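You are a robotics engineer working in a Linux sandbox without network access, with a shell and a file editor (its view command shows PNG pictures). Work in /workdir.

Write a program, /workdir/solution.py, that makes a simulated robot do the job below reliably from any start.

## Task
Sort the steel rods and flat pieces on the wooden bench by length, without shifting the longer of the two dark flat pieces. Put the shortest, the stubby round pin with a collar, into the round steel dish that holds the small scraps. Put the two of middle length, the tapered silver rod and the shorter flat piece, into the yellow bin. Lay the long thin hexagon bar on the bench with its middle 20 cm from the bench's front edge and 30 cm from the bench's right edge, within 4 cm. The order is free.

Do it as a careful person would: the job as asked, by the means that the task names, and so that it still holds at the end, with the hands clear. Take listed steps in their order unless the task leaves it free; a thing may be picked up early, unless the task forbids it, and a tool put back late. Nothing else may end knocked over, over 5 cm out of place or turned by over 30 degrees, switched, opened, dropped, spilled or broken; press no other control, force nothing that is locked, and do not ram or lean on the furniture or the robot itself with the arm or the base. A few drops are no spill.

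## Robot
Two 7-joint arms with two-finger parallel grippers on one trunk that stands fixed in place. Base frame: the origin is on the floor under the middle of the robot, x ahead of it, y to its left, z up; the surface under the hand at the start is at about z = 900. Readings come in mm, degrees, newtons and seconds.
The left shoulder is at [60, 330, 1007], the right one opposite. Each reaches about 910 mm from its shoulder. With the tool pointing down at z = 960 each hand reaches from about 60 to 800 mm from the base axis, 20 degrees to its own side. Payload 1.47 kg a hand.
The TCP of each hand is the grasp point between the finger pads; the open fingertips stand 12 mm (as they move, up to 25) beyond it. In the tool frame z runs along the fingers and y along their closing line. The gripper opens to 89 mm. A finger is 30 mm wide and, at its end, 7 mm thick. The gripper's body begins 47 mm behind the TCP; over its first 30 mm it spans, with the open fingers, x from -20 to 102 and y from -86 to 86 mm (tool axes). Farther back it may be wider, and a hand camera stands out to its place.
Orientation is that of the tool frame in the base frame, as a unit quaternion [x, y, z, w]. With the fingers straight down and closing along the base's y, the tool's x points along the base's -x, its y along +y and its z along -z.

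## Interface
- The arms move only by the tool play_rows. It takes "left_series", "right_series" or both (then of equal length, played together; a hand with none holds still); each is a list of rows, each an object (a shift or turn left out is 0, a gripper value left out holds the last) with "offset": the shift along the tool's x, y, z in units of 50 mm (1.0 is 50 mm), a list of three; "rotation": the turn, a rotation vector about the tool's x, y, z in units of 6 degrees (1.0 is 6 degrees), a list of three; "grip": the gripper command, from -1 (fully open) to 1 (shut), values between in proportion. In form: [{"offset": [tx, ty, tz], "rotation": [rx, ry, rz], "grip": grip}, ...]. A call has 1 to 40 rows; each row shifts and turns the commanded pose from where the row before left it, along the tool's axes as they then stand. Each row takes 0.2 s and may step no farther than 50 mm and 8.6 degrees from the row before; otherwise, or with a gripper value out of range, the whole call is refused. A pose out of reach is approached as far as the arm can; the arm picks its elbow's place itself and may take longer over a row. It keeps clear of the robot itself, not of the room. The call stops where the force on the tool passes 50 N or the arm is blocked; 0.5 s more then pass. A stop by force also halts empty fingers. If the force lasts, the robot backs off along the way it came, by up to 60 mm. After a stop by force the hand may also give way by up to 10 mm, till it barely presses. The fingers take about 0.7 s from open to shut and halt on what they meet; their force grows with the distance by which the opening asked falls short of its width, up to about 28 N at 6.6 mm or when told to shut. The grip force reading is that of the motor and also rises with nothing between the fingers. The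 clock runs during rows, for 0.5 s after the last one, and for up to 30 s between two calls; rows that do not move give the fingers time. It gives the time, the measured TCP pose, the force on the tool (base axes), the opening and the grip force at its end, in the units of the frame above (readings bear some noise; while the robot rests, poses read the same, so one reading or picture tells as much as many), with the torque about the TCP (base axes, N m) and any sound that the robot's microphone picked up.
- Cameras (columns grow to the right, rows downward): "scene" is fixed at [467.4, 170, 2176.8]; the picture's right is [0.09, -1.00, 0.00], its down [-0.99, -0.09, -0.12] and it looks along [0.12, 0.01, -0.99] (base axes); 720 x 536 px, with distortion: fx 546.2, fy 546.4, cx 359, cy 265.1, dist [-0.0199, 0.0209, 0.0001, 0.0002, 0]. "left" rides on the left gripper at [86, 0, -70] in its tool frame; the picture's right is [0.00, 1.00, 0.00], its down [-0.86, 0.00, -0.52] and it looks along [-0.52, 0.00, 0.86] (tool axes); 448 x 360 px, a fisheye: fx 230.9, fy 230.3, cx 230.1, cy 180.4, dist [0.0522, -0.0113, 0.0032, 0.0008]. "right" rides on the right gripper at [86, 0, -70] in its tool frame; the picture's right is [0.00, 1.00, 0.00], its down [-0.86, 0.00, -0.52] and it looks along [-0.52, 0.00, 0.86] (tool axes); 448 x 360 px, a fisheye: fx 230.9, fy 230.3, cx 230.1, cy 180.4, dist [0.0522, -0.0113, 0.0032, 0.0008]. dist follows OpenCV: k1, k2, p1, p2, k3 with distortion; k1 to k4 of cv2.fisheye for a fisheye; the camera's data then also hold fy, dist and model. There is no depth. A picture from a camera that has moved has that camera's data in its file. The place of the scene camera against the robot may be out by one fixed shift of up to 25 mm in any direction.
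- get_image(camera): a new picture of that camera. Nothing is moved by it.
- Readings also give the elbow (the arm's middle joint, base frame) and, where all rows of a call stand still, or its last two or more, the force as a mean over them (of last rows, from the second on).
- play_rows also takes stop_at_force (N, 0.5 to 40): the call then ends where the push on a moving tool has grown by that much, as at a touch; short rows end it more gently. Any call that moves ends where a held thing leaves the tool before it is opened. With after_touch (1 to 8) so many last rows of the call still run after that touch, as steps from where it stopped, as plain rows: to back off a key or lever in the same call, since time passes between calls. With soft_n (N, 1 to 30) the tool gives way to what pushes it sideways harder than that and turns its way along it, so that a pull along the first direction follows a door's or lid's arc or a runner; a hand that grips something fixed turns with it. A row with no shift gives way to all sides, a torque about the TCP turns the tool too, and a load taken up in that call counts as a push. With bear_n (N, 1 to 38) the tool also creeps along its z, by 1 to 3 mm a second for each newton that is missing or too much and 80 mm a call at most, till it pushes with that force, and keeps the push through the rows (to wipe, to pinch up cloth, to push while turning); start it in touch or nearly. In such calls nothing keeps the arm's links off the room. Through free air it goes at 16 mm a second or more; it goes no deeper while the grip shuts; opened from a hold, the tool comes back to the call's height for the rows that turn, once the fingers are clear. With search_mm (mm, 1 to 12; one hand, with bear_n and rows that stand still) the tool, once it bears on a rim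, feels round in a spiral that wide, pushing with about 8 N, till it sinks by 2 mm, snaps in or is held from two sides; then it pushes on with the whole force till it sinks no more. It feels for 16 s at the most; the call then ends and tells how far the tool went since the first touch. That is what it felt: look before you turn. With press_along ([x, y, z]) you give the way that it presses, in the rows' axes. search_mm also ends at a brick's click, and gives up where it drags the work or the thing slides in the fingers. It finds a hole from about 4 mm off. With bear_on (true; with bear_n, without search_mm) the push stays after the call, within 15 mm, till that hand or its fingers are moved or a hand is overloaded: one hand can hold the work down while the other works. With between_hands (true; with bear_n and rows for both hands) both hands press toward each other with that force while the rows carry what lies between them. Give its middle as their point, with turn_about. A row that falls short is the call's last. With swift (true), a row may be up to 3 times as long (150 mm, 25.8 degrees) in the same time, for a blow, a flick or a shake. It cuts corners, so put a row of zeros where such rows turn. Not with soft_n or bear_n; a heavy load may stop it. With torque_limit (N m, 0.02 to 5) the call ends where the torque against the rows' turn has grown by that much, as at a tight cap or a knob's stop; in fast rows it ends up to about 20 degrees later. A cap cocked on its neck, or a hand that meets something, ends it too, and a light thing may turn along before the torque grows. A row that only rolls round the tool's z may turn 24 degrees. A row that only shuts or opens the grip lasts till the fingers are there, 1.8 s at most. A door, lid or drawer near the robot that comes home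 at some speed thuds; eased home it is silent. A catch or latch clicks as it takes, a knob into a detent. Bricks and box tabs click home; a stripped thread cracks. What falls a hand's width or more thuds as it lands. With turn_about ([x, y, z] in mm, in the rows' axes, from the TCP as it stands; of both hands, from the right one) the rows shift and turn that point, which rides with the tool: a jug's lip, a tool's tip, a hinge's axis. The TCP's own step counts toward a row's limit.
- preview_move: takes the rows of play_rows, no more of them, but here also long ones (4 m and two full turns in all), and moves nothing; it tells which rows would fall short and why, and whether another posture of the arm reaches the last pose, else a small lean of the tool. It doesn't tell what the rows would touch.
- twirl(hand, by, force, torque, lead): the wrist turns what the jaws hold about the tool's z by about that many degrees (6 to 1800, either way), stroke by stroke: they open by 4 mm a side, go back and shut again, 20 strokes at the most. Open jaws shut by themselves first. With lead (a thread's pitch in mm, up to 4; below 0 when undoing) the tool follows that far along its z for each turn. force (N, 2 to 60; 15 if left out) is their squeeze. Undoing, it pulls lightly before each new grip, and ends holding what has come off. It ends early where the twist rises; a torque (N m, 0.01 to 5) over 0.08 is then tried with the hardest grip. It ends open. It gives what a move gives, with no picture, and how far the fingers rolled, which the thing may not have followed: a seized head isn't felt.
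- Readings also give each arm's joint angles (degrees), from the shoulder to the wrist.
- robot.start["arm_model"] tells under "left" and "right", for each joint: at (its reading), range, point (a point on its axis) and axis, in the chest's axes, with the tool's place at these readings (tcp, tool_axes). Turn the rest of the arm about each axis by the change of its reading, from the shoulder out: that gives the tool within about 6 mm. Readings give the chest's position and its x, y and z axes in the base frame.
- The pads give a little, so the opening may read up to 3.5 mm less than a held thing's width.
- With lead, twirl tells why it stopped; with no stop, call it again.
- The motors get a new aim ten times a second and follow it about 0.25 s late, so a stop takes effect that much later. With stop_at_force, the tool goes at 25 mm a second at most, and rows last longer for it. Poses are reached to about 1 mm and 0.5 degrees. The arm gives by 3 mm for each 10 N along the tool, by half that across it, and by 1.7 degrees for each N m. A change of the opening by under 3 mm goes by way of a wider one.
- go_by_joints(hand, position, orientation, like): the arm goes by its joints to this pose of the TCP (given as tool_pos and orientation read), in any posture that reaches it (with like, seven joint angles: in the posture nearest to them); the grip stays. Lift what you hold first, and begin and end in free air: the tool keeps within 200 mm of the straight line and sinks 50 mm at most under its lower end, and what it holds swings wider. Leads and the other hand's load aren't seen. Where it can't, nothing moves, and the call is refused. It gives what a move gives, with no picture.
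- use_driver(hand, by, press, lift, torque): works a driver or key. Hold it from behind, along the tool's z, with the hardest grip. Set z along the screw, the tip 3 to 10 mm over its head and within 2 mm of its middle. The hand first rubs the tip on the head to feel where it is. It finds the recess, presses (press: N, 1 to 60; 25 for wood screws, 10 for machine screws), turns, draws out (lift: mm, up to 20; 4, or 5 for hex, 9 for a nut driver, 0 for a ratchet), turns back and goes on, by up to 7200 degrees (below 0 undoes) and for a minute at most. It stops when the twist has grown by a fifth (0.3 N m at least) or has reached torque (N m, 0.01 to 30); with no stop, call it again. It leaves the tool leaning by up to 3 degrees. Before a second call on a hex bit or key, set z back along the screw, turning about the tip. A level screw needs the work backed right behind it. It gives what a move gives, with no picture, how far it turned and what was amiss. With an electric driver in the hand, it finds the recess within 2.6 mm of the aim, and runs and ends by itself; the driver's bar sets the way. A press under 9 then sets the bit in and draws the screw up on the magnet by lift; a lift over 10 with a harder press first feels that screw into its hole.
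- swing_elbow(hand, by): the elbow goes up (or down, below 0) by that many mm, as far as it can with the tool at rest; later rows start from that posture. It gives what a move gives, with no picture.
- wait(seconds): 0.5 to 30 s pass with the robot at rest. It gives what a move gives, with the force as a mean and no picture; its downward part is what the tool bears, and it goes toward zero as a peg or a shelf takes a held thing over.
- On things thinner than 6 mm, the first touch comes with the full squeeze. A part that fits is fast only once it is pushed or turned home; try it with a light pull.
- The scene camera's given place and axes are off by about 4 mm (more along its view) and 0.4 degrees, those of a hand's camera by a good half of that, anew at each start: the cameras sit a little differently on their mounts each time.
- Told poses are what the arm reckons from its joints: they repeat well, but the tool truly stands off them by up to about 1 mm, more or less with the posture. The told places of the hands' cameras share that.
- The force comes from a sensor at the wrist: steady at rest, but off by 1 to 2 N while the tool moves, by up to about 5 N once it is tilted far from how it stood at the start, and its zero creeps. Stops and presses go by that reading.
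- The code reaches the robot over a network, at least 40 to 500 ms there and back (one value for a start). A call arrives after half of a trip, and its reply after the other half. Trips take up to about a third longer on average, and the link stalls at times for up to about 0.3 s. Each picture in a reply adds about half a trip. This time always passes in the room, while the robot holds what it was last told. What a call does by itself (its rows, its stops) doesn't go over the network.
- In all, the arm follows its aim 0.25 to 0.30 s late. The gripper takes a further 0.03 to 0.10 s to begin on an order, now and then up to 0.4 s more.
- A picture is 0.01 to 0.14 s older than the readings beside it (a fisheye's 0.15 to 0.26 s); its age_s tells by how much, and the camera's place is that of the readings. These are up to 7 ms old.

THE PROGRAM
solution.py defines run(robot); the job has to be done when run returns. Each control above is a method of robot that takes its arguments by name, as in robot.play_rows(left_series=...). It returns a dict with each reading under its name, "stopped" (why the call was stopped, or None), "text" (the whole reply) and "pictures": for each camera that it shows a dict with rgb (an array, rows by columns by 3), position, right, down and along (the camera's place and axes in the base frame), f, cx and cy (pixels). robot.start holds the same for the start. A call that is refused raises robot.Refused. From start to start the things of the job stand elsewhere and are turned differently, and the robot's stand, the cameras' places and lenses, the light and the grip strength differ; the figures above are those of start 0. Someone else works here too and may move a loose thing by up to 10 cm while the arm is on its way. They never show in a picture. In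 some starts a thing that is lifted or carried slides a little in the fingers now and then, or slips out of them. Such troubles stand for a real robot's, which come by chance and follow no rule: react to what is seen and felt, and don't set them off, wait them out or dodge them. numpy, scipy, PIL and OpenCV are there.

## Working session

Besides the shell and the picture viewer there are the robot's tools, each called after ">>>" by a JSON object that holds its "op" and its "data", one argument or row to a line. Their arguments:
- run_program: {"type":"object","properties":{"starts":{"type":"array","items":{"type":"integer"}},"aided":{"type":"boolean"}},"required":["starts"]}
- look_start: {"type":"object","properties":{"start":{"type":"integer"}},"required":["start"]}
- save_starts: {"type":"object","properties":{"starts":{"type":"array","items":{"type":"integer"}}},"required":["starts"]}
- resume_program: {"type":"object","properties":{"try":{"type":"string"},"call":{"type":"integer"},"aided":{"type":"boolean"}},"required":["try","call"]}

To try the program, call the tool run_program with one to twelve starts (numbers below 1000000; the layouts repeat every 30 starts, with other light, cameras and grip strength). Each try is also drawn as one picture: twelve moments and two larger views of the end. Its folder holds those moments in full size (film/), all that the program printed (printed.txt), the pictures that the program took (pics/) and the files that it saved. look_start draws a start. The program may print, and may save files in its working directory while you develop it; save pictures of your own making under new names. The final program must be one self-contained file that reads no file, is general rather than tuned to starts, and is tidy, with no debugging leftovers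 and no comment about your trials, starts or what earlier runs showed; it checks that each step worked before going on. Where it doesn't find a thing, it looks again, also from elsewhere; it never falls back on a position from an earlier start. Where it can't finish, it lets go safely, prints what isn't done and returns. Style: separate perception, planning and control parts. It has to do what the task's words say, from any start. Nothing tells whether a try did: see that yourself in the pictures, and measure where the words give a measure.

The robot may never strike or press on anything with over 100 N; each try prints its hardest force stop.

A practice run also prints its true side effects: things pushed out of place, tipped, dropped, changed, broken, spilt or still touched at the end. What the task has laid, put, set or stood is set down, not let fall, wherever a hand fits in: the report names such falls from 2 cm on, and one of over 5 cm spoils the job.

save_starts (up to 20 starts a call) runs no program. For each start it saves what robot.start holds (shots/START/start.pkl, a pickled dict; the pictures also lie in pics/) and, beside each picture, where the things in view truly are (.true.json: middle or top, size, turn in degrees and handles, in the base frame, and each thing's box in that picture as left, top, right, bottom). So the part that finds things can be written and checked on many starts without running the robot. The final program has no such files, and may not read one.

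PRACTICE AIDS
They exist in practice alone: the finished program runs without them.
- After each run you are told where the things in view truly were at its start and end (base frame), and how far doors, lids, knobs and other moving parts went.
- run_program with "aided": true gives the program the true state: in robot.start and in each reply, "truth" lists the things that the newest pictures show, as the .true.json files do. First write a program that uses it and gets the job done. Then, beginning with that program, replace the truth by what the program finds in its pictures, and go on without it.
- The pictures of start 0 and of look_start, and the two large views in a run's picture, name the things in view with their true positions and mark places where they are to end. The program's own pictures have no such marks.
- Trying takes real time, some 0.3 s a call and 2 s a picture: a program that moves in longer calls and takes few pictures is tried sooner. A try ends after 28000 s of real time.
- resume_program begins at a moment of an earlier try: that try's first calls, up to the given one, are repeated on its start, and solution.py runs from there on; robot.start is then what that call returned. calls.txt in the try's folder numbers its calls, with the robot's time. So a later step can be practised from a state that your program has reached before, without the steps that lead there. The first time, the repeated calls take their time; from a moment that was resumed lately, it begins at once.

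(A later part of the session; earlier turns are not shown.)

```bash
cd /workdir; cat src/p0_model.py src/p1_perception.py
```

```text
"""Sort the steel pieces on the bench by length.

The collared pin is set in the scrap dish, the tapered rod and the shorter flat
piece are laid in the yellow bin, and the hexagon bar is laid at its measured place.

Parts: geometry and shapes, perception, planning, control, the job.
Units are millimetres, degrees and newtons; poses are 4 x 4 matrices in the base frame.
"""
from collections import Counter, namedtuple
from itertools import product

import cv2
import numpy as np
from scipy import ndimage
from scipy.spatial import ConvexHull
from scipy.spatial.transform import Rotation

# ======================================================================================
# Geometry and shapes
# ======================================================================================

X, Y, Z = np.eye(3)
BENCH_Z = 900.0
BENCH_DEPTH, BENCH_LENGTH = 650.0, 1500.0
BAR_FROM_FRONT, BAR_FROM_RIGHT, BAR_TOLERANCE = 200.0, 300.0, 40.0
BIN_FLOOR, BIN_RIM, BIN_INNER_END = 4.0, 125.0, 112.0
DISH_FLOOR, DISH_RIM = 14.0, 42.0

PIN, ROD, SHORT_FLAT, HEX_BAR = "collared pin", "tapered rod", "shorter flat piece", "hexagon bar"
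LONG_FLAT, BIN, DISH = "longer flat piece", "yellow bin", "scrap dish"


def shift(vector):
    pose = np.eye(4)
    pose[:3, 3] = vector
    return pose


def turn(axis, degrees):
    pose = np.eye(4)
    pose[:3, :3] = Rotation.from_rotvec(np.radians(degrees) * np.asarray(axis)).as_matrix()
    return pose


def inverse(pose):
    return np.linalg.inv(pose)


def carry(pose, points):
    """Points of a local frame, in the frame that the pose (or stack of poses) is given in."""
    return points @ np.swapaxes(pose[..., :3, :3], -1, -2) + pose[..., None, :3, 3]


def local(pose, points):
    """Points of the outer frame, in the pose's own frame."""
    return (points - pose[:3, 3]) @ pose[:3, :3]


def unit(vectors):
    return vectors / np.maximum(np.linalg.norm(vectors, axis=-1, keepdims=True), 1e-9)


def bearing(vector):
    return np.degrees(np.arctan2(vector[..., 1], vector[..., 0]))


def wrapped(degrees):
    return (degrees + 180.0) % 360.0 - 180.0


def apart(a, b):
    """Distance and angle between two poses."""
    angle = Rotation.from_matrix(a[:3, :3].T @ b[:3, :3]).magnitude()
    return np.linalg.norm(a[:3, 3] - b[:3, 3]), np.degrees(angle)


def between(a, b, share):
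    pose = a.copy()
    step = Rotation.from_matrix(a[:3, :3].T @ b[:3, :3]).as_rotvec()
    pose[:3, :3] = a[:3, :3] @ Rotation.from_rotvec(share * step).as_matrix()
    pose[:3, 3] += share * (b[:3, 3] - a[:3, 3])
    return pose


def line(a, b, count):
    return np.array([between(a, b, share) for share in np.linspace(0, 1, count)])


def tool_pose(position, heading, tilt=0.0):
    """Fingers down, camera toward the heading; a tilt swings the fingers toward it."""
    return shift(position) @ turn(Z, heading) @ turn(Y, -tilt) @ turn(X, 180)


class Shape:
    """A solid made of blocks (x0, x1, y0, y1, z0, z1) and rings round z (r0, r1, z0, z1)."""

    def __init__(self, blocks=(), rings=()):
        self.blocks = np.array(blocks, float).reshape(-1, 3, 2)
        self.rings = np.array(rings, float).reshape(-1, 2, 2)
        hulls = list(self.blocks) + [[(-r, r), (-r, r), z] for (_, r), z in self.rings]
        self.low, self.high = np.min(hulls, axis=(0, 2)), np.max(hulls, axis=(0, 2))

    def distance(self, points):
        """Signed distance of points given in the shape's own frame."""
        polar = np.stack([np.hypot(points[:, 0], points[:, 1]), points[:, 2]], axis=1)
        nearest = np.full(len(points), np.inf)
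        for parts, where in ((self.blocks, points), (self.rings, polar)):
            for part in parts:
                gap = np.maximum(part[:, 0] - where, where - part[:, 1])
                outside = np.linalg.norm(np.maximum(gap, 0), axis=1)
                nearest = np.minimum(nearest, outside + np.minimum(gap.max(axis=1), 0))
        return nearest

    def skin(self, spacing=16.0):
        """Points along the edges of all parts."""
        points = []
        for (x0, x1), ys, zs in self.blocks:
            points += product(np.linspace(x0, x1, int((x1 - x0) / spacing) + 2), ys, zs)
        for (_, r), (z0, z1) in self.rings:
            heights = np.linspace(z0, z1, int((z1 - z0) / spacing) + 2)
            for z, angle in product(heights, np.radians(np.arange(0, 360, 45))):
                points.append((r * np.cos(angle), r * np.sin(angle), z))
        return np.array(points)


# Bars have their origin in the middle and x along them, the rod's x points to its tip.
# Pin, dish and bin have their origin under the middle, the bin's x points to its open front.
SHAPES = {
    PIN: Shape(rings=[(0, 22, 0, 8), (0, 12.5, 8, 88), (0, 18, 88, 108)]),
    ROD: Shape([(-90, -20, -16, 16, -14, 14), (-20, 90, -6, 6, -6, 6)]),
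    SHORT_FLAT: Shape([(-110, 110, -15, 15, -5, 5)]),
    LONG_FLAT: Shape([(-150, 150, -22.5, 22.5, -4, 4)]),
    HEX_BAR: Shape([(-180, 180, -11, 11, -9.5, 9.5)]),
    DISH: Shape(rings=[(62, 75, 0, DISH_RIM)]),
    BIN: Shape([(-117, 115, 71, 75, 0, BIN_RIM), (-117, 115, -75, -71, 0, BIN_RIM),
                (-117, -BIN_INNER_END, -75, 75, 0, BIN_RIM), (BIN_INNER_END, 117, -75, 75, 0, 72),
                (BIN_INNER_END, 115, 60, 75, 0, BIN_RIM), (BIN_INNER_END, 115, -75, -60, 0, BIN_RIM)]),
}
COLLAR = SHAPES[PIN].high[0]
PIN_LYING = shift(20 * Z) @ turn(Y, 92) @ shift(-55 * Z)
FLAT_ON_EDGE = shift(15 * Z) @ turn(X, 90)
FLAT_LEANING = turn(X, 58) @ shift((0, 15, 5))      # on one long edge, past the point of balance
# Wall, shelf and peg hooks, from the front right corner of the bench top.
FIXTURES = Shape([(BENCH_DEPTH, 800, -500, 2000, -100, 1200), (520, 700, 420, 970, 250, 274),
                  (515, 700, -100, 1600, 370, 1200)])

# Grip width, how far the fingers reach under the middle of the lying piece, weight, centre of mass.
Piece = namedtuple("Piece", "width depth weight centre")
PIECES = {
    PIN: Piece(25.0, 16.0, 4.6, 55.0 * Z),
    SHORT_FLAT: Piece(30.0, 10.0, 5.2, 0.0 * X),
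    ROD: Piece(32.0, 11.0, 5.5, -42.0 * X),
    HEX_BAR: Piece(22.0, 9.0, 10.3, 0.0 * X),
}
EDGEWAYS = PIECES[SHORT_FLAT]._replace(width=10.0, depth=0.0)

FULL_OPENING = 88.8
CAMERA_MOUNT = np.array([86.0, 0.0, -70.0])
FINGERS, LINKAGE, BODY, LINKS, LOAD = range(5)


def upright(pose):
    return pose[2, 2] > 0.8


def settled(name, pose):
    """Where a piece comes to rest if it is let go leaning: the pin rights itself, the flat piece
    falls flat."""
    if name == PIN and upright(pose):
        return shift(pose[:3, 3] - COLLAR * np.hypot(*pose[:2, 2]) * Z)
    foot = pose @ inverse(FLAT_LEANING)
    return foot @ shift((0, 15, 5)) if name == SHORT_FLAT and foot[2, 2] > 0.97 else pose


def centre_of(name, pose):
    return carry(pose, PIECES[name].centre[None])[0]


def long_axis(name, pose):
    return pose[:3, 2 if name == PIN else 0].copy()


def fingertip(opening):
    """How far the fingertips stand beyond the TCP; they ride on 55 mm links."""
    return np.sqrt(55.0 ** 2 - (opening / 2 - 8.9) ** 2) - 30.0


def hand_spheres(opening):
    """The gripper as rows of x, y, z, radius and group, in the tool frame."""
    tip, pad = fingertip(opening), opening / 2
    root = np.array([pad + 8, tip - 46])
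    knuckle = np.array([46.5 + 0.41 * opening, -38 - 0.2 * opening - 0.0018 * opening ** 2])
    half = [(x, pad + 3.5, tip - z, 3.5, FINGERS) for x, z in product((-11.5, -4, 4, 11.5), (3.5, 9))]
    half += [(x, pad + 6, tip - z, 6, FINGERS) for x, z in product((-10, 0, 10), (17, 26, 35))]
    half += [(x, *(root + share * (knuckle - root)), 8 - 2 * share, LINKAGE)
             for x, share in product((-5, 5), (0, 0.33, 0.67, 1))]
    half += [(0, knuckle[0] - 10, knuckle[1] - 13, 8, LINKAGE)]
    half += [(x, y, -57, 10, LINKAGE) for x, y in product((-17, 17), (8, 25, 42))]
    half += [(0, 26, -75, 27, LINKAGE), (0, 18, -105, 34, LINKAGE), (0, 16, -135, 38, BODY)]
    middle = [(-44, 0, -98, 21, BODY), (-44, 0, -112, 21, BODY), (94, 0, -84, 20, BODY),
              (70, 0, -102, 8, BODY), (52, 0, -115, 8, BODY),
              (0, 0, -175, 50, BODY), (0, 0, -215, 45, BODY), (0, 0, -255, 48, BODY)]
    return np.array(half + [(x, -y, *rest) for x, y, *rest in half] + middle, float)


class Layout:
    """What is known of the bench: its corner, the things on it and any other clutter."""

    def __init__(self):
        self.corner = None      # front right corner of the bench top
        self.poses = {}
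        self.clutter = None     # (origin, cell size, grid of distances)

    def distance(self, points, without=(), horizon=70.0):
        """Distance of points from everything but the bench top, up to the horizon."""
        flat = points.reshape(-1, 3)
        nearest = np.full(len(flat), horizon)
        solids = [(SHAPES[name], pose) for name, pose in self.poses.items() if name not in without]
        if self.corner is not None:
            solids.append((FIXTURES, shift(self.corner)))
        for shape, pose in solids:
            own = local(pose, flat)
            near = np.all((own > shape.low - horizon) & (own < shape.high + horizon), axis=1)
            nearest[near] = np.minimum(nearest[near], shape.distance(own[near]))
        if self.clutter is not None:
            origin, cell, grid = self.clutter
            where = ((flat - origin) / cell).T
            nearest = np.minimum(nearest, ndimage.map_coordinates(grid, where, order=1, cval=horizon))
        return nearest.reshape(points.shape[:-1])

    def bar_place(self):
        return self.corner + (BAR_FROM_FRONT, BAR_FROM_RIGHT, 0.0)

    def container(self, point):
        """The bin or the dish, if a point lies well within its walls."""
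        if BIN in self.poses and np.all(np.abs(local(self.poses[BIN], point)) < (BIN_INNER_END, 71, BIN_RIM)):
            return BIN
        if DISH in self.poses and np.linalg.norm(local(self.poses[DISH], point)[:2]) < 50:
            return DISH
        return None

    def ground(self, point):
        """Height of the bench top or the container's floor under a point."""
        return BENCH_Z + {BIN: BIN_FLOOR, DISH: DISH_FLOOR, None: 0.0}[self.container(point)]

    def inside(self, name, container):
        return name in self.poses and self.container(centre_of(name, self.poses[name])) == container

    def sorted(self, name):
        if name == HEX_BAR:
            return name in self.poses and np.linalg.norm(
                self.poses[name][:2, 3] - self.bar_place()[:2]) < BAR_TOLERANCE / 2
        return self.inside(name, DISH if name == PIN else BIN)


# ======================================================================================
# Perception
# ======================================================================================

def loft(rings, sides, axis=2):
    """Corners of a body whose sections, at (place, radius), are regular polygons."""
    angles = np.linspace(0, 2 * np.pi, sides, endpoint=False)
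    corners = [(r * np.sin(a), r * np.cos(a), place) for place, r in rings for a in angles]
    return np.roll(corners, axis - 2, axis=1)


def slab(xs, ys, zs):
    return np.array(list(product(xs, ys, zs)), float)


def hand_parts(opening):
    """Corners of the parts of a gripper that its camera sees, the two fingertips first."""
    tip, pad = fingertip(opening) - 2.3, opening / 2
    parts = [slab((-15, 15), (pad, pad + 7), (tip - 34, tip)),
             slab((-14, 14), (pad, pad + 11), (tip - 44, tip - 15)),
             np.vstack([slab((-14, 14), (pad + 2, pad + 16), (tip - 48, tip - 36)),
                        slab((-10, 10), (20, 54 + 0.41 * opening), (-55, -38 - 0.2 * opening))])]
    return [part * (1, sign, 1) for part in parts for sign in (1, -1)] + [slab((-30, 21), (-50, 50), (-70, -47))]


def blur(image, sigma):
    return cv2.GaussianBlur(image, (0, 0), sigma)


def sample(image, pixels):
    """Values of an image at a list or a grid of pixel places."""
    places = pixels.reshape(len(pixels), -1, 2).astype(np.float32)
    return cv2.remap(image, places, None, cv2.INTER_LINEAR).reshape(pixels.shape[:-1] + image.shape[2:])


class Outline:
    """The visible form of a thing: convex parts, and points along their edges. The first part
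    of a hollow thing hides nothing."""

    def __init__(self, *parts, spacing=4.0, hollow=False):
        self.parts, self.hollow = parts, hollow
        hulls = [ConvexHull(part) for part in parts]
        self.faces = [np.unique(hull.equations.round(5), axis=0) for hull in hulls[hollow:]]
        edges = []
        for hull in hulls:
            for face, neighbours in enumerate(hull.neighbors):
                for other in neighbours[neighbours > face]:
                    normals = hull.equations[[face, other], :3]
                    if normals[0] @ normals[1] < 0.9999:
                        a, b = hull.points[np.intersect1d(*hull.simplices[[face, other]])]
                        count = int(np.linalg.norm(b - a) / spacing) + 1
                        edges += [(a + (i + 0.5) / count * (b - a), (b - a) / count, *normals)
                                  for i in range(count)]
        self.points, self.steps, self.left, self.right = np.swapaxes(edges, 0, 1)
        self.sharp = (self.left * self.right).sum(axis=1) < 0.7
        self.middle = (self.points.min(axis=0) + self.points.max(axis=0)) / 2
        self.radius = np.linalg.norm(self.points - self.middle, axis=1).max() + 2

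    def hides(self, eye, points):
        """Which points lie behind or within the thing; all is given in its own frame."""
        hidden = np.zeros(len(points), bool)
        near_by = np.linalg.norm(np.cross(unit(points - eye), self.middle - eye), axis=1) < self.radius
        for faces in self.faces if near_by.any() else ():
            near = faces[:, :3] @ eye + faces[:, 3] + 0.2
            far = points[near_by] @ faces[:, :3].T + faces[:, 3] + 0.2
            crossing = near / (near - far + 1e-12)
            enter = np.where(near > 0, np.where(far > 0, 2.0, crossing), 0.0).max(axis=1)
            hidden[near_by] |= enter < np.where((near <= 0) & (far > 0), crossing, 1.0).min(axis=1)
        return hidden

    def edges(self, eye):
        """Points, steps and weights of the edges that show from a place in the thing's own frame.
        A crease counts less than a silhouette."""
        left, right = ((unit(eye - self.points) * normals).sum(axis=1) for normals in (self.left, self.right))
        weights = np.where(left * right < 0, 1.0, self.sharp * np.clip(np.minimum(left, right), 0, 0.4))
        shown = np.flatnonzero(weights)
        if len(self.parts) > 1:
            shown = shown[~self.hides(eye, self.points[shown])]
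        return self.points[shown], self.steps[shown], weights[shown]


OUTLINES = {
    PIN: Outline(loft([(0, 22), (8, 22), (12, 12.5)], 20), loft([(10, 12.5), (90, 12.5)], 20),
                 loft([(88, 18), (103, 18), (107, 11), (109, 2)], 20)),
    ROD: Outline(loft([(-90, 15.5), (-20, 15.5)], 6, axis=0), loft([(-21, 6.6), (90, 5.4)], 12, axis=0)),
< truncated lines 341-552 >
...   total[..., 2] -= 0.3 * total[..., 3]
        return total[..., :3] / (total[..., 3:] + 0.15)

    def stencil(self, corners, size):
        """What the chart shows of a convex part: its edge field, and colour within but not around."""
        inside = np.zeros((3 * size, 3 * size), np.float32)
        outline = cv2.convexHull((corners[:, :2] * 3 / self.CELL + 3 * (size // 2) + 1).round().astype(np.int32))
        inside = cv2.resize(cv2.fillConvexPoly(inside, outline, 1.0), (size, size), interpolation=cv2.INTER_AREA)
        return np.dstack([edge_field(2 * blur(inside, 0.8)), 2 * (inside - blur(inside, 3.0))])

    def guesses(self, name, posture, masks, count):
        """The likeliest places and turns of a thing, as poses on the bench top."""
        outline = OUTLINES[name]
        levels = {height: self.level(height, layer_of(name), masks) for height, _ in posture.levels}
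        size = 2 * int(np.linalg.norm(carry(posture.rest, outline.points)[:, :2], axis=1).max() / self.CELL + 8) + 1
        yaws, scores = np.arange(0, posture.span, 540 / outline.radius), []
        for yaw in yaws:
            stencils = dict.fromkeys(levels, 0)
            for height, chosen in posture.levels:
                corners = carry(turn(Z, yaw) @ posture.rest, np.vstack([outline.parts[i] for i in chosen]))
                stencils[height] = stencils[height] + self.stencil(corners, size)
            scores.append(sum(cv2.matchTemplate(np.pad(levels[height], ((size // 2,) * 2,) * 2 + ((0, 0),)),
                                                stencils[height], cv2.TM_CCORR) for height in levels))
        scores = np.array(scores)
        peaks = np.argwhere(scores == ndimage.maximum_filter(scores, (7, 9, 9), mode="wrap"))
        peaks = peaks[np.argsort(-scores[tuple(peaks.T)])[:count]]
        return [shift(self.places[row, column]) @ turn(Z, yaws[i]) for i, row, column in peaks]


class Sight:
    """Keeps the layout up to date from the pictures of the hands' cameras."""

    FINGERTIPS = Outline(*hand_parts(FULL_OPENING)[:2], spacing=1.5)
    CHANCE = 0.40       # support that edges of other things may give
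    FAMILIAR = 0.06     # support that is added for a thing where it last was
    SURE = 1.8          # least significance for a thing to count as seen
    HINT = 0.32         # support that is worth a finer search
    UNUSUAL = 0.5       # significance that counts against the pin leaning on the dish

    def __init__(self, layout):
        self.layout = layout
        self.mount_errors = {"left": [], "right": []}

    def view(self, picture, side, tool, width):
        """Prepare a picture. Where it shows the open fingers, they tell how its camera sits."""
        view, errors = View(picture, side, tool, width), self.mount_errors[side]
        if width > FULL_OPENING - 1.5:
            match = fit(self.FINGERTIPS, tool, tool, (3, 3, 3, 0, 0, 0), [view], reaches=(12, 6, 4))
            errors.append(local(tool, match.pose[:3, 3]))
        self.adjust([view])
        return view

    def adjust(self, views):
        for view in views:
            view.adjust(np.median(self.mount_errors[view.side] or [np.zeros(3)], axis=0))

    def find_bench(self, views):
        """The front and the right edge are the innermost long lines on these sides."""
        def innermost(places, strengths):
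            last = np.flatnonzero(strengths >= max(0.5 * strengths.max(), 0.25))
            return places[last[-1]] - 1.5 * Chart.CELL if len(last) else None

        chart = Chart(views, (60, -1000), (850, 600))
        lines = chart.level(0, "steel", [view.open for view in views])[..., 0]
        xs, ys = chart.places[0, :, 0], chart.places[:, 0, 1]
        front = innermost(xs[xs < 550], np.median(lines[ys > -500][:, xs < 550], axis=0))
        if front is None:
            return False
        along = (xs > front + 10) & (xs < front + 320)
        right = innermost(ys[ys < -480], -lines[ys < -480][:, along].mean(axis=1))
        if right is not None:
            self.layout.corner = np.array([front, right, BENCH_Z])
        return right is not None

    def known(self, but=None):
        return [(OUTLINES[name], pose) for name, pose in self.layout.poses.items() if name != but]

    def merit(self, match):
        return (match.support - self.CHANCE) * match.length

    def significance(self, match, familiar=False):
        return (match.support + familiar * self.FAMILIAR - self.CHANCE) * np.sqrt(match.length)

    def possible(self, name, pose):
        """Whether a thing could be there: over the bench, and not within another one."""
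        shape = SHAPES[name]
        core = carry(pose, (shape.skin() + np.roll(shape.skin(), 2, axis=0)) / 2)
        x, y, _ = middle_of(name, pose) - self.layout.corner
        overlaps = [SHAPES[other].distance(local(where, core)) < -1
                    for other, where in self.layout.poses.items() if other not in (name, BIN, DISH)]
        return 0 < x < BENCH_DEPTH and y > 0 and np.any(overlaps or [[False]], axis=0).mean() < 0.2

    def perches(self, name):
        """Poses in which a chart would not show a piece: in its container, or the rod along a flat piece."""
        known, postures = self.layout.poses, POSTURES[name]
        if name == PIN and DISH in known:
            floor = known[DISH] @ shift(DISH_FLOOR * Z)
            yield from (floor @ shift((x, y, 0)) for x, y in product((-20, 0, 20), repeat=2))
            yield from (floor @ shift(5 * Z) @ turn(Z, yaw) @ postures[1].rest for yaw in range(0, 360, 20))
        if name in (SHORT_FLAT, ROD) and BIN in known:
            for (y, yaw), facing in product([(y, 0) for y in range(-48, 49, 16)] + [(0, -18), (0, 18)],
                                            range(0, postures[0].span, 180)):
                yield known[BIN] @ shift((0, y, BIN_FLOOR)) @ turn(Z, yaw + facing) @ postures[0].rest
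        for flat in (SHORT_FLAT, LONG_FLAT) if name == ROD else ():
            for along, facing in product((-20, 0, 20), (0, 180)) if flat in known else ():
                yield known[flat] @ shift((along, 0, SHAPES[flat].high[2])) @ turn(Z, facing) @ postures[0].rest

    def note(self, name, pose):
        """Record where a thing is. A piece that is nearly flat on the ground, or sunk into it,
        lies flat on it."""
        posture, pivot = posture_of(name, pose), pivot_of(name, pose)
        ground = (*pivot[:2, 3], self.layout.ground(pivot[:3, 3]))
        flat = shift(ground) @ turn(Z, bearing(pivot[:3, 0])) @ posture.rest
        nearly = pose[2, 3] - flat[2, 3] < 5 and apart(flat, pose)[1] < 3
        self.layout.poses[name] = flat if posture.play == LYING and nearly else pose

    def leanings(self, pose):
        """The ways in which the pin may lean on the rim of the dish close to a lying pose. Each
        is the slope at which its middle sinks lowest."""
        along, slopes = np.arange(-55, 55, 2.0), np.radians(np.arange(-45, 46, 3))[:, None]
        radius = np.interp(along, (-47, -43, 32, 34), (COLLAR, 12.5, 12.5, 18))
        pivot = pivot_of(PIN, pose)
        pivot[2, 3] = BENCH_Z
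        for x, y, yaw, facing in product((-14, 0, 14), range(-16, 17, 8), range(-16, 17, 8), (0, 180)):
            place = pivot @ shift((x, y, 0)) @ turn(Z, yaw + facing)
            plan = local(self.layout.poses[DISH], carry(place, (along * np.cos(slopes))[..., None] * X))
            beyond = np.hypot(plan[..., 0], plan[..., 1]) - SHAPES[DISH].high[0]
            over_rim = (np.abs(beyond) < radius) * (DISH_RIM + np.sqrt(np.clip(radius ** 2 - beyond ** 2, 0, None)))
            middles = (np.maximum(radius + DISH_FLOOR * (beyond < 0), over_rim) - along * np.sin(slopes)).max(axis=1)
            slope = np.degrees(slopes[middles.argmin(), 0])
            if abs(slope) > 5:
                yield place @ shift(middles.min() * Z) @ turn(Y, 90 - slope) @ shift(-55 * Z)

    def buried(self, name, pose):
        """Whether a piece would lie in the bin, out of sight under another one."""
        above = [other for other in PIECES if other != name and self.layout.inside(other, BIN)
                 and self.layout.poses[other][2, 3] > pose[2, 3]]
        return bool(above) and self.layout.container(pose[:3, 3]) == BIN

    def matches(self, name, starts, views, before=None):
        """Fits from starts (pose, pivot, play) that could be true, with their significance, the best first."""
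        found, reaches = [], (22, 9, 4) if name == BIN else (9, 5, 4)
        for pose, pivot, play in starts:
            match = fit(OUTLINES[name], pose, pivot, play, views, self.known(but=name), layer_of(name), reaches)
            if match.length > 150 and (pose is before or self.possible(name, match.pose)):
                found.append((self.significance(match, familiar=pose is before), match))
        return sorted(found, key=lambda entry: -entry[0])

    def locate(self, name, chart):
        """Look for a thing on a chart and where it last was; note where it is, or forget it."""
        solids = [carry(pose, part) for other, pose in self.known(but=name) if not other.hollow for part in other.parts]
        masks = [view.without(solids, 2) for view in chart.views]
        starts = [(place @ variant @ posture.rest, place, posture.play) for posture in POSTURES[name]
                  for rank, place in enumerate(chart.guesses(name, posture, masks, 8))
                  for variant in [np.eye(4)] + posture.variants * (rank < 4)]
        before = self.layout.poses.pop(name, None)
        starts += [(pose, pivot_of(name, pose), np.multiply(posture_of(name, pose).play, 0.5))
                   for pose in [*self.perches(name), before] if pose is not None]
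        found = self.matches(name, starts, chart.views, before)
        if name == PIN and DISH in self.layout.poses:
            by_the_dish = [match.pose for _, match in found if match.support > self.HINT and not upright(match.pose)
                           and apart(pivot_of(PIN, match.pose), self.layout.poses[DISH])[0] < 150]
            starts = [(pose, pivot_of(PIN, pose), LEANING) for hint in by_the_dish[:1] for pose in self.leanings(hint)]
            found += [(significance - self.UNUSUAL, match)
                      for significance, match in self.matches(PIN, starts, chart.views)]
        significance, best = max(found, key=lambda entry: entry[0], default=(0, None))
        if significance > self.SURE:
            self.note(name, best.pose)
        elif before is not None and self.buried(name, before):
            self.layout.poses[name] = before

    def survey(self, views):
        """Find all things anew."""
        self.adjust(views)
        chart = Chart(views, self.layout.corner - 10, self.layout.corner + (BENCH_DEPTH - 8, BENCH_LENGTH, 0))
        for name in POSTURES:
            self.locate(name, chart)
        self.map_clutter(views)

    def in_place(self, view, name, load):
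        """Whether the bin or the dish, partly hidden by the load, still stands where it did; if so,
        a close view tells its place more exactly."""
        before = self.layout.poses[name]
        others = self.known(but=name) + [(OUTLINES[load.name], view.tool @ load.hold)]
        match = fit(OUTLINES[name], before, pivot_of(name, before), (3, 3, 0, 0, 0, 1.5), [view], others,
                    layer_of(name), reaches=(12, 6, 4))
        still = match.support > self.CHANCE and apart(match.pose, before)[0] < 9
        if still:
            self.layout.poses[name] = match.pose
        return still

    def confirm(self, view, name):
        """Whether a piece still is where it was rather than along or beside that place; if so,
        a close view tells its place more exactly."""
        before = self.layout.poses[name]
        pivot, found = pivot_of(name, before) if name == PIN else before, []
        offsets = [x * X for x in range(-98, 99, 14)] + [y * Y for y in (-30, -20, -10, -4, 4, 10, 20, 30)]
        for offset in offsets:
            start = pivot @ shift(offset)
            match = fit(OUTLINES[name], start @ inverse(pivot) @ before, start, (4, 5, 0.7, 0, 0.3, 3), [view],
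                        self.known(but=name), reaches=(12, 6, 4))
            distance, angle = apart(match.pose, before)
            familiar = distance < 9 and angle < 4
            found.append((self.merit(match) + familiar * self.FAMILIAR * match.length - distance / 2, familiar, match))
        _, familiar, match = max(found, key=lambda entry: entry[0])
        still = familiar and match.support > self.CHANCE and match.length > 200
        if still:
            self.layout.poses[name] = match.pose
        return still

    def in_hand(self, view, load):
        """How the load sits now. It counts as having slid along or swung between the pads only
        if that explains the picture much better."""
        name, slack = load.name, PIN_SLACK if load.name == PIN else BAR_SLACK
        pads = shift((0, 0, 12.0 if name == PIN else load.hold[2, 3]))
        along = long_axis(name, load.hold) * (1, 0, 1)

        def tried(slide, swing, play=slack.play):
            hold = pads @ turn(Y, swing) @ inverse(pads) @ shift(slide * along) @ load.hold
            return fit(OUTLINES[name], view.tool @ hold, view.tool @ pads, play, [view], reaches=(14, 6, 4))

        def plausibility(match):
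            return self.significance(match) - np.dot(slack.doubts, apart(match.pose, view.tool @ load.hold))

        best = max((tried(slide, swing) for slide, swing in product(slack.slides, slack.swings)), key=plausibility)
        changed = plausibility(best) > 0 and best.support - tried(0, 0, (2, 1, 2, 1, 1, 1)).support > slack.gain
        return load._replace(hold=inverse(view.tool) @ best.pose) if changed else load

    def map_clutter(self, views):
        """Whatever else stands on the bench fills the space where no view shows bare wood."""
        cell, origin = 10.0, self.layout.corner
        points = origin + cell * np.moveaxis(np.indices((66, 150, 27)), 0, -1)
        bare, strange = np.zeros((2, *points.shape[:3]), bool)
        solids = [carry(pose, part) for outline, pose in self.known() for part in outline.parts]
        for view in views:
            pixels = view.pixels(points)
            shown = sample(view.without(solids, 3), pixels) > 0.5
            wooden = np.abs(sample(blur(view.warmth, 1.5), pixels)) < 0.15
            bare |= shown & wooden
            strange |= shown & ~wooden
        filled = strange & ~bare
        off_the_wall = points[..., 0, 0] < origin[0] + BENCH_DEPTH - 30
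        footprints = ndimage.binary_opening(filled[:, :, :3].all(axis=2) & off_the_wall, np.ones((3, 3)))
        filled &= ndimage.binary_dilation(footprints, iterations=2)[..., None] & (points[..., 2] < BENCH_Z + 155)
        distances = ndimage.distance_transform_edt(~filled) * cell - cell / 2 if filled.any() else None
        self.layout.clutter = None if distances is None else (origin, cell, distances)
```

```bash
cd /workdir; cat src/p2_plan.py
```

```text
# ======================================================================================
# Planning
# ======================================================================================

WANTED_ROOM = np.array([8.0, 15.0, 20.0, 35.0, 8.0])    # by group of spheres
TRAVEL_ROOM, EDGE_ROOM, LIFT = 30.0, 100.0, 40.0
SIDES = {"left": 1, "right": -1}
GOALS = {PIN: DISH, SHORT_FLAT: BIN, ROD: BIN, HEX_BAR: None}
NUDGE_LEAN, NUDGE_BACK, NUDGE_OUT = 8.0, 7.0, 4.0

Load = namedtuple("Load", "name hold width")            # hold: the piece's pose in the tool frame
Grasp = namedtuple("Grasp", "hover tool opening load cost")
Placing = namedtuple("Placing", "path opening way_out cost")    # path: from hovering to resting
Route = namedtuple("Route", "out across joints into")   # straight out, across by the joints, straight in
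Plan = namedtuple("Plan", "side grasp final cost")      # final: goal, not a stop on the way


def close(a, b):
    distance, angle = apart(a, b)
    return distance < 14 and angle < 7


def alike(name, a, b):
    """Whether two poses of a piece offer much the same grasps."""
    return np.linalg.norm(a[:3, 3] - b[:3, 3]) < 60 and long_axis(name, a) @ long_axis(name, b) > 0.85


def edgeways(load):
    return load.width == EDGEWAYS.width


def detour(pose, near):
    if near is None or close(pose, near):
        return 0.0
    return 0.8 + apart(pose, near)[1] / 300


def rest_pose(side):
    return tool_pose((270, 560 * SIDES[side], 1220), 40 * SIDES[side], 10)


def survey_row(x, height, tilt, variant):
    """Tool poses that hold the cameras over a line along the bench, each turned halfway from
    ahead to outward. The variants stand a little apart."""
    dx, dy = ((0, 0), (-35, 50), (-15, -50))[variant % 3]
    row = []
    for side, y in (("left", 150), ("left", 460), ("right", -150), ("right", -450)):
        eye = np.array([x + dx, y + dy, BENCH_Z + height])
        heading = bearing(eye - 330 * SIDES[side] * Y) / 2
        row.append((side, tool_pose(eye, heading, tilt) @ shift(-CAMERA_MOUNT)))
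    return row


class Arm:
    """Joint model of one arm. It works with the elbow up, the third joint at zero."""

    LINK_RADII = np.array([60, 60, 60, 62, 60, 52, 46, 44, 48, 48], float)

    def __init__(self, start, side):
        model = start["arm_model"][side]
        chest = shift(start["chest position"])
        chest[:3, :3] = np.array(start["chest axes"]).T
        self.reference = np.array(model["at"])
        self.points = carry(chest, np.array(model["point"]))
        self.axes = unit(np.array(model["axis"]) @ chest[:3, :3].T)
        tool = shift(model["tcp"])
        tool[:3, :3] = Rotation.from_matrix(np.array(model["tool_axes"]).T).as_matrix()
        self.tool = chest @ tool
        self.shoulder = self.points[0]
        self.sense = np.sign(self.axes[0, 2])

    def chain(self, joints):
        """Tool poses, joint points and joint axes for rows of joint angles."""
        moved = np.tile(np.eye(4), (len(joints), 1, 1))
        points, axes = [], []
        for point, axis, angle in zip(self.points, self.axes, np.radians(joints - self.reference).T):
            points.append(moved[:, :3, :3] @ point + moved[:, :3, 3])
            axes.append(moved[:, :3, :3] @ axis)
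            cross = np.cross(np.eye(3), axis)
            step = np.tile(np.eye(4), (len(joints), 1, 1))
            step[:, :3, :3] += (np.sin(angle)[:, None, None] * cross
                                + (1 - np.cos(angle))[:, None, None] * (cross @ cross))
            step[:, :3, 3] = point - step[:, :3, :3] @ point
            moved = moved @ step
        return moved @ self.tool, np.stack(points, axis=1), np.stack(axes, axis=1)

    def solve(self, tools):
        """Joint angles for tool poses, and whether each is reached well within the limits."""
        azimuth = bearing(tools[:, :3, 3] - 245 * tools[:, :3, 2] - self.shoulder)
        joints = np.tile([0.0, 10, 0, 85, 0, 60, 0], (len(tools), 1))
        joints[:, 0] = self.sense * azimuth
        joints[:, 6] = -self.sense * wrapped(bearing(tools[:, :3, 1]) + 90 - azimuth)
        free, busy = [0, 1, 3, 4, 5, 6], np.arange(len(tools))
        for _ in range(25):
            reached, points, axes = self.chain(joints[busy])
            twist = Rotation.from_matrix(tools[busy, :3, :3] @ reached[:, :3, :3].transpose(0, 2, 1))
            error = np.hstack([tools[busy, :3, 3] - reached[:, :3, 3], 200 * twist.as_rotvec()])
            columns = np.dstack([np.cross(axes, reached[:, None, :3, 3] - points), 200 * axes])[:, free]
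            step = np.linalg.solve(columns @ columns.transpose(0, 2, 1) + 9 * np.eye(6),
                                   columns @ error[..., None])[..., 0]
            step = np.degrees(step) / np.maximum(1, np.abs(step).max(axis=1, keepdims=True) / 0.4)
            joints[np.ix_(busy, free)] += step
            busy = busy[np.linalg.norm(error, axis=1) > 0.1]
            if not len(busy):
                break
        joints[:, 6] = wrapped(joints[:, 6])
        good = np.all((joints > [-130, -100, -1, 36, -85, -15, -160])
                      & (joints < [130, 95, 1, 165, 85, 165, 160]), axis=1)
        good[busy] = False
        return joints, good

    def links(self, joints):
        """Centres of the spheres that cover the arm from the shoulder to the wrist."""
        tools, points, _ = self.chain(joints)
        shoulder, upper, elbow, wrist = (points[:, i] for i in (1, 2, 3, 4))
        behind = tools[:, :3, 3] - 235 * tools[:, :3, 2]
        centres = [shoulder + share * (upper - shoulder) for share in (0.3, 0.6, 0.9)]
        centres += [elbow + share * (wrist - elbow) for share in (0, 0.2, 0.4, 0.6, 0.8, 1)]
        return np.stack(centres + [(wrist + behind) / 2], axis=1)


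class Planner:
    """Chooses grasps, placings and routes that keep the arms clear of the layout."""

    def __init__(self, arms, layout):
        self.arms, self.layout = arms, layout
        self.failed = []        # tool poses of grasps that did not work

    # ---- clearance -------------------------------------------------------------------

    def room(self, side, tools, joints, opening, load=None, without=(), touching=False):
        """Clearance of each group of spheres at each pose; touching frees fingers and load
        from the bench top."""
        spheres = hand_spheres(opening)
        if load is not None:
            skin = carry(load.hold, SHAPES[load.name].skin())
            spheres = np.vstack([spheres, np.c_[skin, np.zeros(len(skin)), np.full(len(skin), LOAD)]])
            without = (load.name, *without)
        arm = self.arms[side]
        centres = np.hstack([carry(tools, spheres[:, :3]), arm.links(joints)])
        radii = np.r_[spheres[:, 3], arm.LINK_RADII]
        groups = np.r_[spheres[:, 4], np.full(len(arm.LINK_RADII), LINKS)]
        height = centres[..., 2] - BENCH_Z
        if touching:
            height[:, (groups == FINGERS) | (groups == LOAD)] = np.inf
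        gaps = np.minimum(self.layout.distance(centres, without, horizon=100.0), height) - radii
        return np.stack([gaps[:, groups == group].min(axis=1, initial=99.0) for group in range(5)], axis=1)

    def rate(self, side, paths, opening, load=None, without=()):
        """Cost of each of several equally long tool paths; infinite if it cannot be done."""
        paths = np.asarray(paths)
        count, length = paths.shape[:2]
        joints, good = self.arms[side].solve(paths.reshape(-1, 4, 4))
        joints = joints.reshape(count, length, 7)
        good = good.reshape(count, length).all(axis=1) & (np.ptp(joints[..., 6], axis=1) < 90)
        costs = np.full(count, np.inf)
        if good.any():
            joints = joints[good]
            room = self.room(side, paths[good].reshape(-1, 4, 4), joints.reshape(-1, 7),
                             opening, load, without, touching=True)
            room = room.reshape(-1, length, 5).min(axis=1)
            strain = np.stack([(55 - joints[..., 3]) / 19, (np.abs(joints[..., 4]) - 25) / 40,
                               (18 - joints[..., 5]) / 18, (np.abs(joints[..., 6]) - 135) / 25],
                              axis=-1).max(axis=1)
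            cost = 4 * (np.clip(1 - room / WANTED_ROOM, 0, None) ** 2).sum(axis=1)
            cost += (np.clip(strain, 0, None) ** 2).sum(axis=1)
            costs[good] = np.where(room.min(axis=1) > 0, cost, np.inf)
        return costs

    # ---- viewpoints ------------------------------------------------------------------

    def close_views(self, place):
        """Up to three clear tool poses, well apart, from which a camera sees a place closely."""
        options = []
        for side, arm in self.arms.items():
            outward = bearing(place - arm.shoulder)
            tools = [shift((*place[:2], BENCH_Z + height)) @ turn(Z, outward + swing) @ shift(-back * X)
                     @ tool_pose((0, 0, 0), 0, 23 + np.degrees(np.arctan2(back, height))) @ shift(-CAMERA_MOUNT)
                     for swing, back, height in product((0, -30, 30), (0, 80, 160, 240), (270, 330))]
            for tool, cost in zip(tools, self.rate(side, [[tool] for tool in tools], FULL_OPENING)):
                eye = carry(tool, CAMERA_MOUNT[None])[0]
                options.append((cost + np.linalg.norm(eye - place) / 200, side, tool, eye))
        chosen = []
        for cost, side, tool, eye in sorted(options, key=lambda option: option[0]):
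            if cost < 3 and all(np.linalg.norm((eye - other)[:2]) > 70 for _, _, other in chosen):
                chosen.append((side, tool, eye))
        return [(side, tool) for side, tool, _ in chosen[:3]]

    # ---- grasps ----------------------------------------------------------------------

    def standing_pin_grasps(self, side):
        """Round the shaft, under the head, or by the head itself, from any side."""
        foot = self.layout.poses[PIN][:3, 3]
        outward = bearing(foot - self.arms[side].shoulder)
        styles = [(tilt, (tilt - 65) / 2, height, 25.0, 0.0)
                  for tilt, height in product((40, 45, 50, 55, 60, 65), (43, 55))]
        styles += [(tilt, -5 * np.sin(np.radians(tilt)), 95 + 5 * np.cos(np.radians(tilt)), 36.0, 1.0)
                   for tilt in (0, 20, 35, 45, 55, 62)]
        for tilt, ahead, height, width, cost in styles:
            relative = tool_pose((ahead, 0, height), 0, tilt)
            for swing in (0, -12, 12, -25, 25, -40, 40, -55, 55) + (-90, 90) * (tilt == 0):
                tool = shift(foot) @ turn(Z, outward + swing) @ relative
                for hover in (tool @ shift(-80 * Z), shift(75 * Z) @ tool @ shift(-25 * Z)):
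                    yield Grasp(hover, tool, 58.0, Load(PIN, inverse(relative), width),
                                cost + (swing / 60) ** 2)

    def styles(self, name):
        """Ways to take a lying piece: which way the camera faces, the tool's lean along the piece
        and across it, the offset from the centre of mass, and the cost."""
        if name == PIN:
            leans = [(1, tilt, 0) for tilt in (-30, -38, -45)] + list(product((1, -1), (0, 38, 45, 52), (0,)))
            leans += product((1, -1), (-30, -15, 0, 15, 30, 45), (-24, -12, 12, 24))
            return [(flip, tilt, roll, flip * tilt / 6 - 1, 0.5 * (tilt != 0) + abs(roll) / 8)
                    for flip, tilt, roll in leans]
        styles = []
        offsets = {SHORT_FLAT: (13, -13), ROD: (0, -8), HEX_BAR: (0,)}[name]
        for flip, tilt, offset in product((1, -1), (0, 7, -7, 14, -14, 22, -22), offsets):
            out_of_view = name == SHORT_FLAT and flip * offset < 0      # the end under the camera
            awkward = 0.3 * (flip < 0) + 0.2 * (offset != 0) if name == ROD else 0.0
            styles.append((flip, tilt, 0, offset, (tilt / 22) ** 2 + 1.5 * out_of_view + awkward))
        return styles

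    def lying_grasps(self, name):
        """From above and across the piece, with the fingers as deep round it as the ground allows."""
        pose = self.layout.poses[name]
        piece = EDGEWAYS if name == SHORT_FLAT and abs(pose[2, 1]) > 0.7 else PIECES[name]
        axis, centre = long_axis(name, pose), centre_of(name, pose)
        for (flip, tilt, roll, offset, cost), (gap, shallow) in product(self.styles(name), ((13, 0), (7, 0), (7, 5))):
            if roll and (gap, shallow) != (7, 0):
                continue
            point = centre + offset * axis
            plumb = tool_pose(point, bearing(flip * axis)) @ turn(X, roll)
            tool = plumb @ turn(Y, tilt)
            tips = slab((-15, 15), np.multiply((-1, 1), piece.width / 2 + gap + 7), [fingertip(piece.width)])
            lowest = max(point[2] - piece.depth - abs(roll) / 8, self.layout.ground(centre) + 1.5) + shallow
            tool = tool @ shift((lowest - carry(tool, tips)[:, 2].min()) / tool[2, 2] * Z)
            yield Grasp(shift(-65 * plumb[:3, 2]) @ tool, tool, piece.width + 2 * gap,
                        Load(name, inverse(tool) @ pose, piece.width), cost + shallow / 2)

    def grasps(self, side, name, near=None):
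        """The possible grasps of a piece where it lies, the best first; those that start near
        a given pose are favoured."""
        standing = name == PIN and upright(self.layout.poses[PIN])
        options = list(self.standing_pin_grasps(side) if standing else self.lying_grasps(name))
        rated = []
        for opening in {grasp.opening for grasp in options}:
            batch = [grasp for grasp in options if grasp.opening == opening]
            paths = [[*line(grasp.hover, grasp.tool, 4), shift(LIFT * Z) @ grasp.tool] for grasp in batch]
            for grasp, cost in zip(batch, self.rate(side, paths, opening)):
                if np.isfinite(cost):
                    cost += detour(grasp.hover, near) + 1.5 * sum(close(grasp.tool, tool) for tool in self.failed)
                    rated.append(grasp._replace(cost=grasp.cost + cost))
        return sorted(rated, key=lambda grasp: grasp.cost)

    # ---- placings --------------------------------------------------------------------

    def bin_paths(self, load):
        """Poses of a piece on its way into the bin. The flat piece is nearly as long as the
        bin, so it goes in one end first and is levelled inside."""
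        frame = self.layout.poses[BIN]
        other = ROD if load.name == SHORT_FLAT else SHORT_FLAT
        floor = BIN_FLOOR + self.layout.inside(other, BIN) * 2 * SHAPES[other].high[2]
        end, half = SHAPES[load.name].high[[0, 2]]
        for facing in (0, 180):
            if load.name == ROD:
                for along in (0, -8, 8):
                    heights = np.r_[np.linspace(BIN_RIM + 22, floor + 22, 4), floor] + half
                    yield [frame @ shift((along, 0, z)) @ turn(Z, facing) for z in heights], abs(along) / 40
                continue
            for sense, slope in product((-1, 1), (20, 14)):
                foot = shift((-sense * end, 0, half)) @ turn(Z, facing)
                stages = [(BIN_RIM + 20, 15, slope), (BIN_RIM - 25, 14, slope), (floor + 55, 6, slope),
                          (floor + 16, 1.5, slope), (floor + 12, 1.5, slope / 2), (floor + 12, 2, 0), (floor, 2, 0)]
                path = []
                for z, gap, angle in stages:
                    gap += 2 * half * np.sin(np.radians(angle))
                    corner = shift((sense * (BIN_INNER_END - gap), 0, z)) @ turn(Y, sense * angle)
                    path.append(frame @ corner @ foot)
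                yield path, 0.4 * (sense > 0) + 0.5 * (slope < 20)

    def standing_at(self, side, load, place, swing):
        """Pose of the held pin standing at a place, with the tool pointing outward."""
        fingers = load.hold[2, :3] + 0.01 * load.hold[0, :3]
        return shift(place) @ turn(Z, bearing(place - self.arms[side].shoulder) + swing - bearing(fingers))

    def lying_at(self, load, place, yaw):
        """Pose of the held piece lying at a place, with the tool over it. The flat piece, if it
        is held edgeways, is leaned over."""
        if edgeways(load):
            return shift(place) @ turn(Z, yaw) @ FLAT_LEANING
        if load.name != PIN:
            return shift(place + SHAPES[load.name].high[2] * Z) @ turn(Z, yaw)
        return shift(place) @ turn(Z, yaw) @ PIN_LYING @ turn(Z, -bearing(load.hold[2, :3]))

    def dish_paths(self, side, load):
        """Poses of the pin, standing or lying, on its way into the dish: in low from the front,
        because of the shelf. Where the middle is hard to reach, the pin leans back on the edge
        of its collar, or even stands short of the middle. Lying, it gets room to sag."""
        floor = self.layout.poses[DISH][:3, 3] + DISH_FLOOR * Z
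        over = DISH_RIM - DISH_FLOOR + 10
        for swing in (0, -8, 8, -16, 16, -25, 25):
            outward = bearing(floor - self.arms[side].shoulder) + swing
            inward = -turn(Z, outward)[:3, 0]
            edge = shift(floor + COLLAR * inward)
            standing = inverse(edge) @ self.standing_at(side, load, floor, swing)
            ways = [(edge @ turn(np.cross(Z, inward), lean) @ standing, over,
                     [(max(15, short), 21), (short, 18), (short, 0)], 0.3 * lean + 0.6 * short)
                    for lean, short in ((0, 0), (5, 0), (10, 0), (10, 12), (10, 24))]
            lying = self.lying_at(load, floor, outward + 180 * (load.hold[2, 2] < 0))
            ways += [(lying, over + spare, [(0, over + spare), (0, 24), (0, 0)], (16 - spare) / 8) for spare in (16, 0)]
            for rest, height, inside, cost in ways:
                stages = [(115, height + 5), (75, height), (34, height), *inside]
                yield [shift(back * inward + up * Z) @ rest for back, up in stages], cost + (swing / 25) ** 2

    def nudges(self, side, load, resting):
        """Tool poses and strokes, as far as they can be done: the pin, leaning a little, goes out
        from the middle of the dish and pushes scraps aside with the low edge of its collar."""
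        foot = (resting @ load.hold)[:3, 3]
        lean_of_tool = np.hypot(resting[0, 2], resting[1, 2])
        nudges = []
        for ahead, aside in np.array([(1, 1), (-1, -1), (1, -1), (-1, 1)]) * NUDGE_LEAN / np.sqrt(2):
            tool = resting @ turn(Y, -ahead) @ turn(Z, aside / max(lean_of_tool, 0.4))
            pin = tool @ load.hold
            way = unit(pin[:3, 2] * (1, 1, 0))
            start = shift(foot - pin[:3, 3] - NUDGE_BACK * way + 3 * Z) @ tool
            nudges.append((start, (NUDGE_BACK + NUDGE_OUT) * way))
        paths = [[shift(16 * Z) @ start, shift(stroke) @ start] for start, stroke in nudges]
        costs = self.rate(side, paths, load.width, load)
        return [nudge for nudge, cost in zip(nudges, costs) if np.isfinite(cost)]

    def bench_paths(self, side, load, spots, near):
        """Poses of a piece that is set down on the bench top at one of the spots."""
        present = load.hold if near is None else near @ load.hold
        yaws = bearing(long_axis(load.name, present)) + np.arange(0, 360, 15 if len(spots) == 1 else 45)
        for spot, cost in spots:
            rests = [self.lying_at(load, spot, yaw) for yaw in yaws]
            rests += [self.standing_at(side, load, spot, swing) for swing in (0, -25, 25) if load.name == PIN]
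            for rest in rests:
                x, y, _ = (carry(rest, SHAPES[load.name].skin()) - self.layout.corner).T
                if x.min() > 10 and y.min() > 10:
                    yield [shift(z * Z) @ rest for z in (45, 12, 0)], cost + 0.3 * (x.min() < 40)

    def free_spots(self, load, near):
        """Open places of the bench top: right under the load, and where both arms reach."""
        grid = np.array([(x, y, BENCH_Z) for x in np.arange(self.layout.corner[0] + EDGE_ROOM, 720, 40)
                         for y in np.arange(-280, 330, 40)])
        room = self.layout.distance(grid + 10 * Z, without=(load.name,), horizon=150.0)
        reach = np.max([np.linalg.norm((grid - arm.shoulder)[:, :2], axis=1) for arm in self.arms.values()], axis=0)
        costs = (1 - room / 150) * 3 + np.clip(reach - 650, 0, None) / 60
        spots = []
        if near is not None:
            below = np.array([*middle_of(load.name, near @ load.hold)[:2], BENCH_Z])
            costs += np.linalg.norm(grid - below, axis=1) / 200
            spots.append((below, 0.0))
        return spots + [(grid[i], costs[i]) for i in np.argsort(costs)[:24]]

    def ranked(self, side, load, options, near, without=()):
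        """The tool paths that can carry a load along the given paths, with costs, the best first."""
        options = [(np.array(path) @ inverse(load.hold), cost) for path, cost in options]
        costs = self.rate(side, [path for path, _ in options], load.width, load, without) if options else []
        options = [(path, cost + more + detour(path[0], near))
                   for (path, cost), more in zip(options, costs) if np.isfinite(more)]
        return sorted(options, key=lambda option: option[1])

    def in_the_open(self, load, path, cost):
        """A placing with room round it: the fingers open wide and leave the way they fit."""
        if load.name == PIN or edgeways(load):
            opening, way = (58.0, 80) if upright(path[-1] @ load.hold) else (load.width + 14, 60)
            return Placing(path, opening, [path[-1] @ shift(-way * Z)], cost)
        return Placing(path, load.width + 20, [shift(65 * Z) @ path[-1]], cost)

    def placing(self, side, load, near=None):
        """The best way to put a held piece at its goal."""
        if load.name == HEX_BAR:
            options = self.bench_paths(side, load, [(self.layout.bar_place(), 0.0)], near)
        else:
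            options = self.dish_paths(side, load) if load.name == PIN else self.bin_paths(load)
        without = [name for name in PIECES if self.layout.inside(name, BIN)]
        for path, cost in self.ranked(side, load, options, near, without):
            if GOALS[load.name] == BIN:
                return Placing(path, load.width + 8, [shift((path[0, 2, 3] - path[-1, 2, 3]) * Z) @ path[-1]], cost)
            if load.name == PIN and upright(path[-1] @ load.hold):
                return Placing(path, 58.0, path[::-1], cost + 0.4 * (4 - len(self.nudges(side, load, path[-1]))))
            return self.in_the_open(load, path, cost)
        return None

    def stopover(self, side, load, near):
        """The best way to set a held piece down at a free spot, counting what it will cost to
        take it from there to its goal."""
        name, tried = load.name, []
        options = self.bench_paths(side, load, self.free_spots(load, near), near)
        for path, cost in self.ranked(side, load, options, near):
            pose = settled(name, path[-1] @ load.hold)
            if any(alike(name, pose, other) for _, other, _ in tried):
                continue
            self.layout.poses[name] = pose
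            onward = self.direct_plan(name, self.all_grasps(name, SIDES))
            del self.layout.poses[name]
            tried.append((cost + (50 if onward is None else onward.cost), pose, self.in_the_open(load, path, cost)))
            if len(tried) == 10 or onward is not None and onward.cost < 8:
                break
        return min(tried, key=lambda entry: entry[0])[2] if tried else None

    # ---- plans -----------------------------------------------------------------------

    def all_grasps(self, name, sides, near=None):
        return {side: self.grasps(side, name, near) for side in sides}

    def direct_plan(self, name, grasps):
        """The best hand and grasp to take a piece to its goal."""
        best = None
        for side in grasps if GOALS[name] in (None, *self.layout.poses) else ():
            placings = {}
            for grasp in grasps[side]:
                if best is not None and grasp.cost >= best.cost:
                    break
                key = grasp.load.hold.round(2).tobytes()
                if key not in placings:
                    placings[key] = self.placing(side, grasp.load)
                if placings[key] and (best is None or grasp.cost + placings[key].cost < best.cost):
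                    best = Plan(side, grasp, True, grasp.cost + placings[key].cost)
        return best

    def plan(self, name, sides=tuple(SIDES), near=None):
        """The best hand and grasp to take a piece to its goal, or else to a stopover."""
        grasps = self.all_grasps(name, sides, near)
        firsts = [Plan(side, found[0], False, found[0].cost) for side, found in grasps.items() if found]
        return self.direct_plan(name, grasps) or min(firsts, key=lambda plan: plan.cost, default=None)

    # ---- routes ----------------------------------------------------------------------

    def off_the_edge(self, side, tool, load):
        """The way of a load from near the front edge to farther over the bench, as far as it is clear."""
        wanted = self.layout.corner[0] + EDGE_ROOM - (tool @ load.hold)[0, 3]
        for step in np.arange(wanted, 10, -15):
            path = line(tool, shift(step * X) @ tool, 5)
            if self.rate(side, [path], load.width, load)[0] < 0.5:
                return path[-1:]
        return []

    def exits(self, side, tool, opening, load):
        """Short straight ways up and inward from a pose: (length, room, poses, last joints)."""
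        arm = self.arms[side]
        inward = unit((arm.shoulder - tool[:3, 3]) * (1, 1, 0))
        found = []
        for up, back in product((0, 35, 70, 120, 180), (0, 50, 130)):
            poses = line(tool, shift(up * Z + back * inward) @ tool, 6)
            if back and load is not None and poses[-1, 0, 3] < self.layout.corner[0] + 40:
                continue        # a load stays over the bench
            joints, good = arm.solve(poses)
            if good[1:].all() or up + back == 0:
                room = self.room(side, poses, joints, opening, load).min(axis=1)
                found.append((np.hypot(up, back), room, poses, joints[-1]))
        return found

    def route(self, side, start, wrist, goal, opening, load=None):
        """A clear route between two tool poses. The wrist angle tells which way round the hand
        may turn."""
        arm = self.arms[side]
        if not arm.solve(goal[None])[1][0]:
            return None
        outs, ins = (self.exits(side, end, opening, load) for end in (start, goal))
        wanted = min(TRAVEL_ROOM, outs[0][1][0] - 2, ins[0][1][0] - 2)
        best, best_room = None, min(wanted, 4.0)
        for out, into in sorted(product(outs, ins), key=lambda pair: pair[0][0] + pair[1][0]):
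            room = min(out[1].min(), into[1].min())
            if room <= best_room and room < wanted:
                continue
            first = out[3].copy()
            first[6] = wrist + wrapped(first[6] - wrist)
            count = int(np.abs(into[3] - first).max() / 3) + 4
            joints = np.linspace(first, into[3], count)
            poses = arm.chain(joints)[0]
            poses[0], poses[-1] = out[2][-1], into[2][-1]
            across = self.room(side, poses, joints, opening, load).min(axis=1)
            away = np.minimum(*(np.linalg.norm(poses[:, :3, 3] - end[:3, 3], axis=1) for end in (start, goal)))
            shortfall = np.minimum(wanted + away / 5, TRAVEL_ROOM) - across
            room = min(room, wanted - shortfall.max())
            route = Route(out[2], poses, joints, into[2][::-1])
            if room >= wanted:
                return route
            if room > best_room:
                best, best_room = route, room
        return best
```

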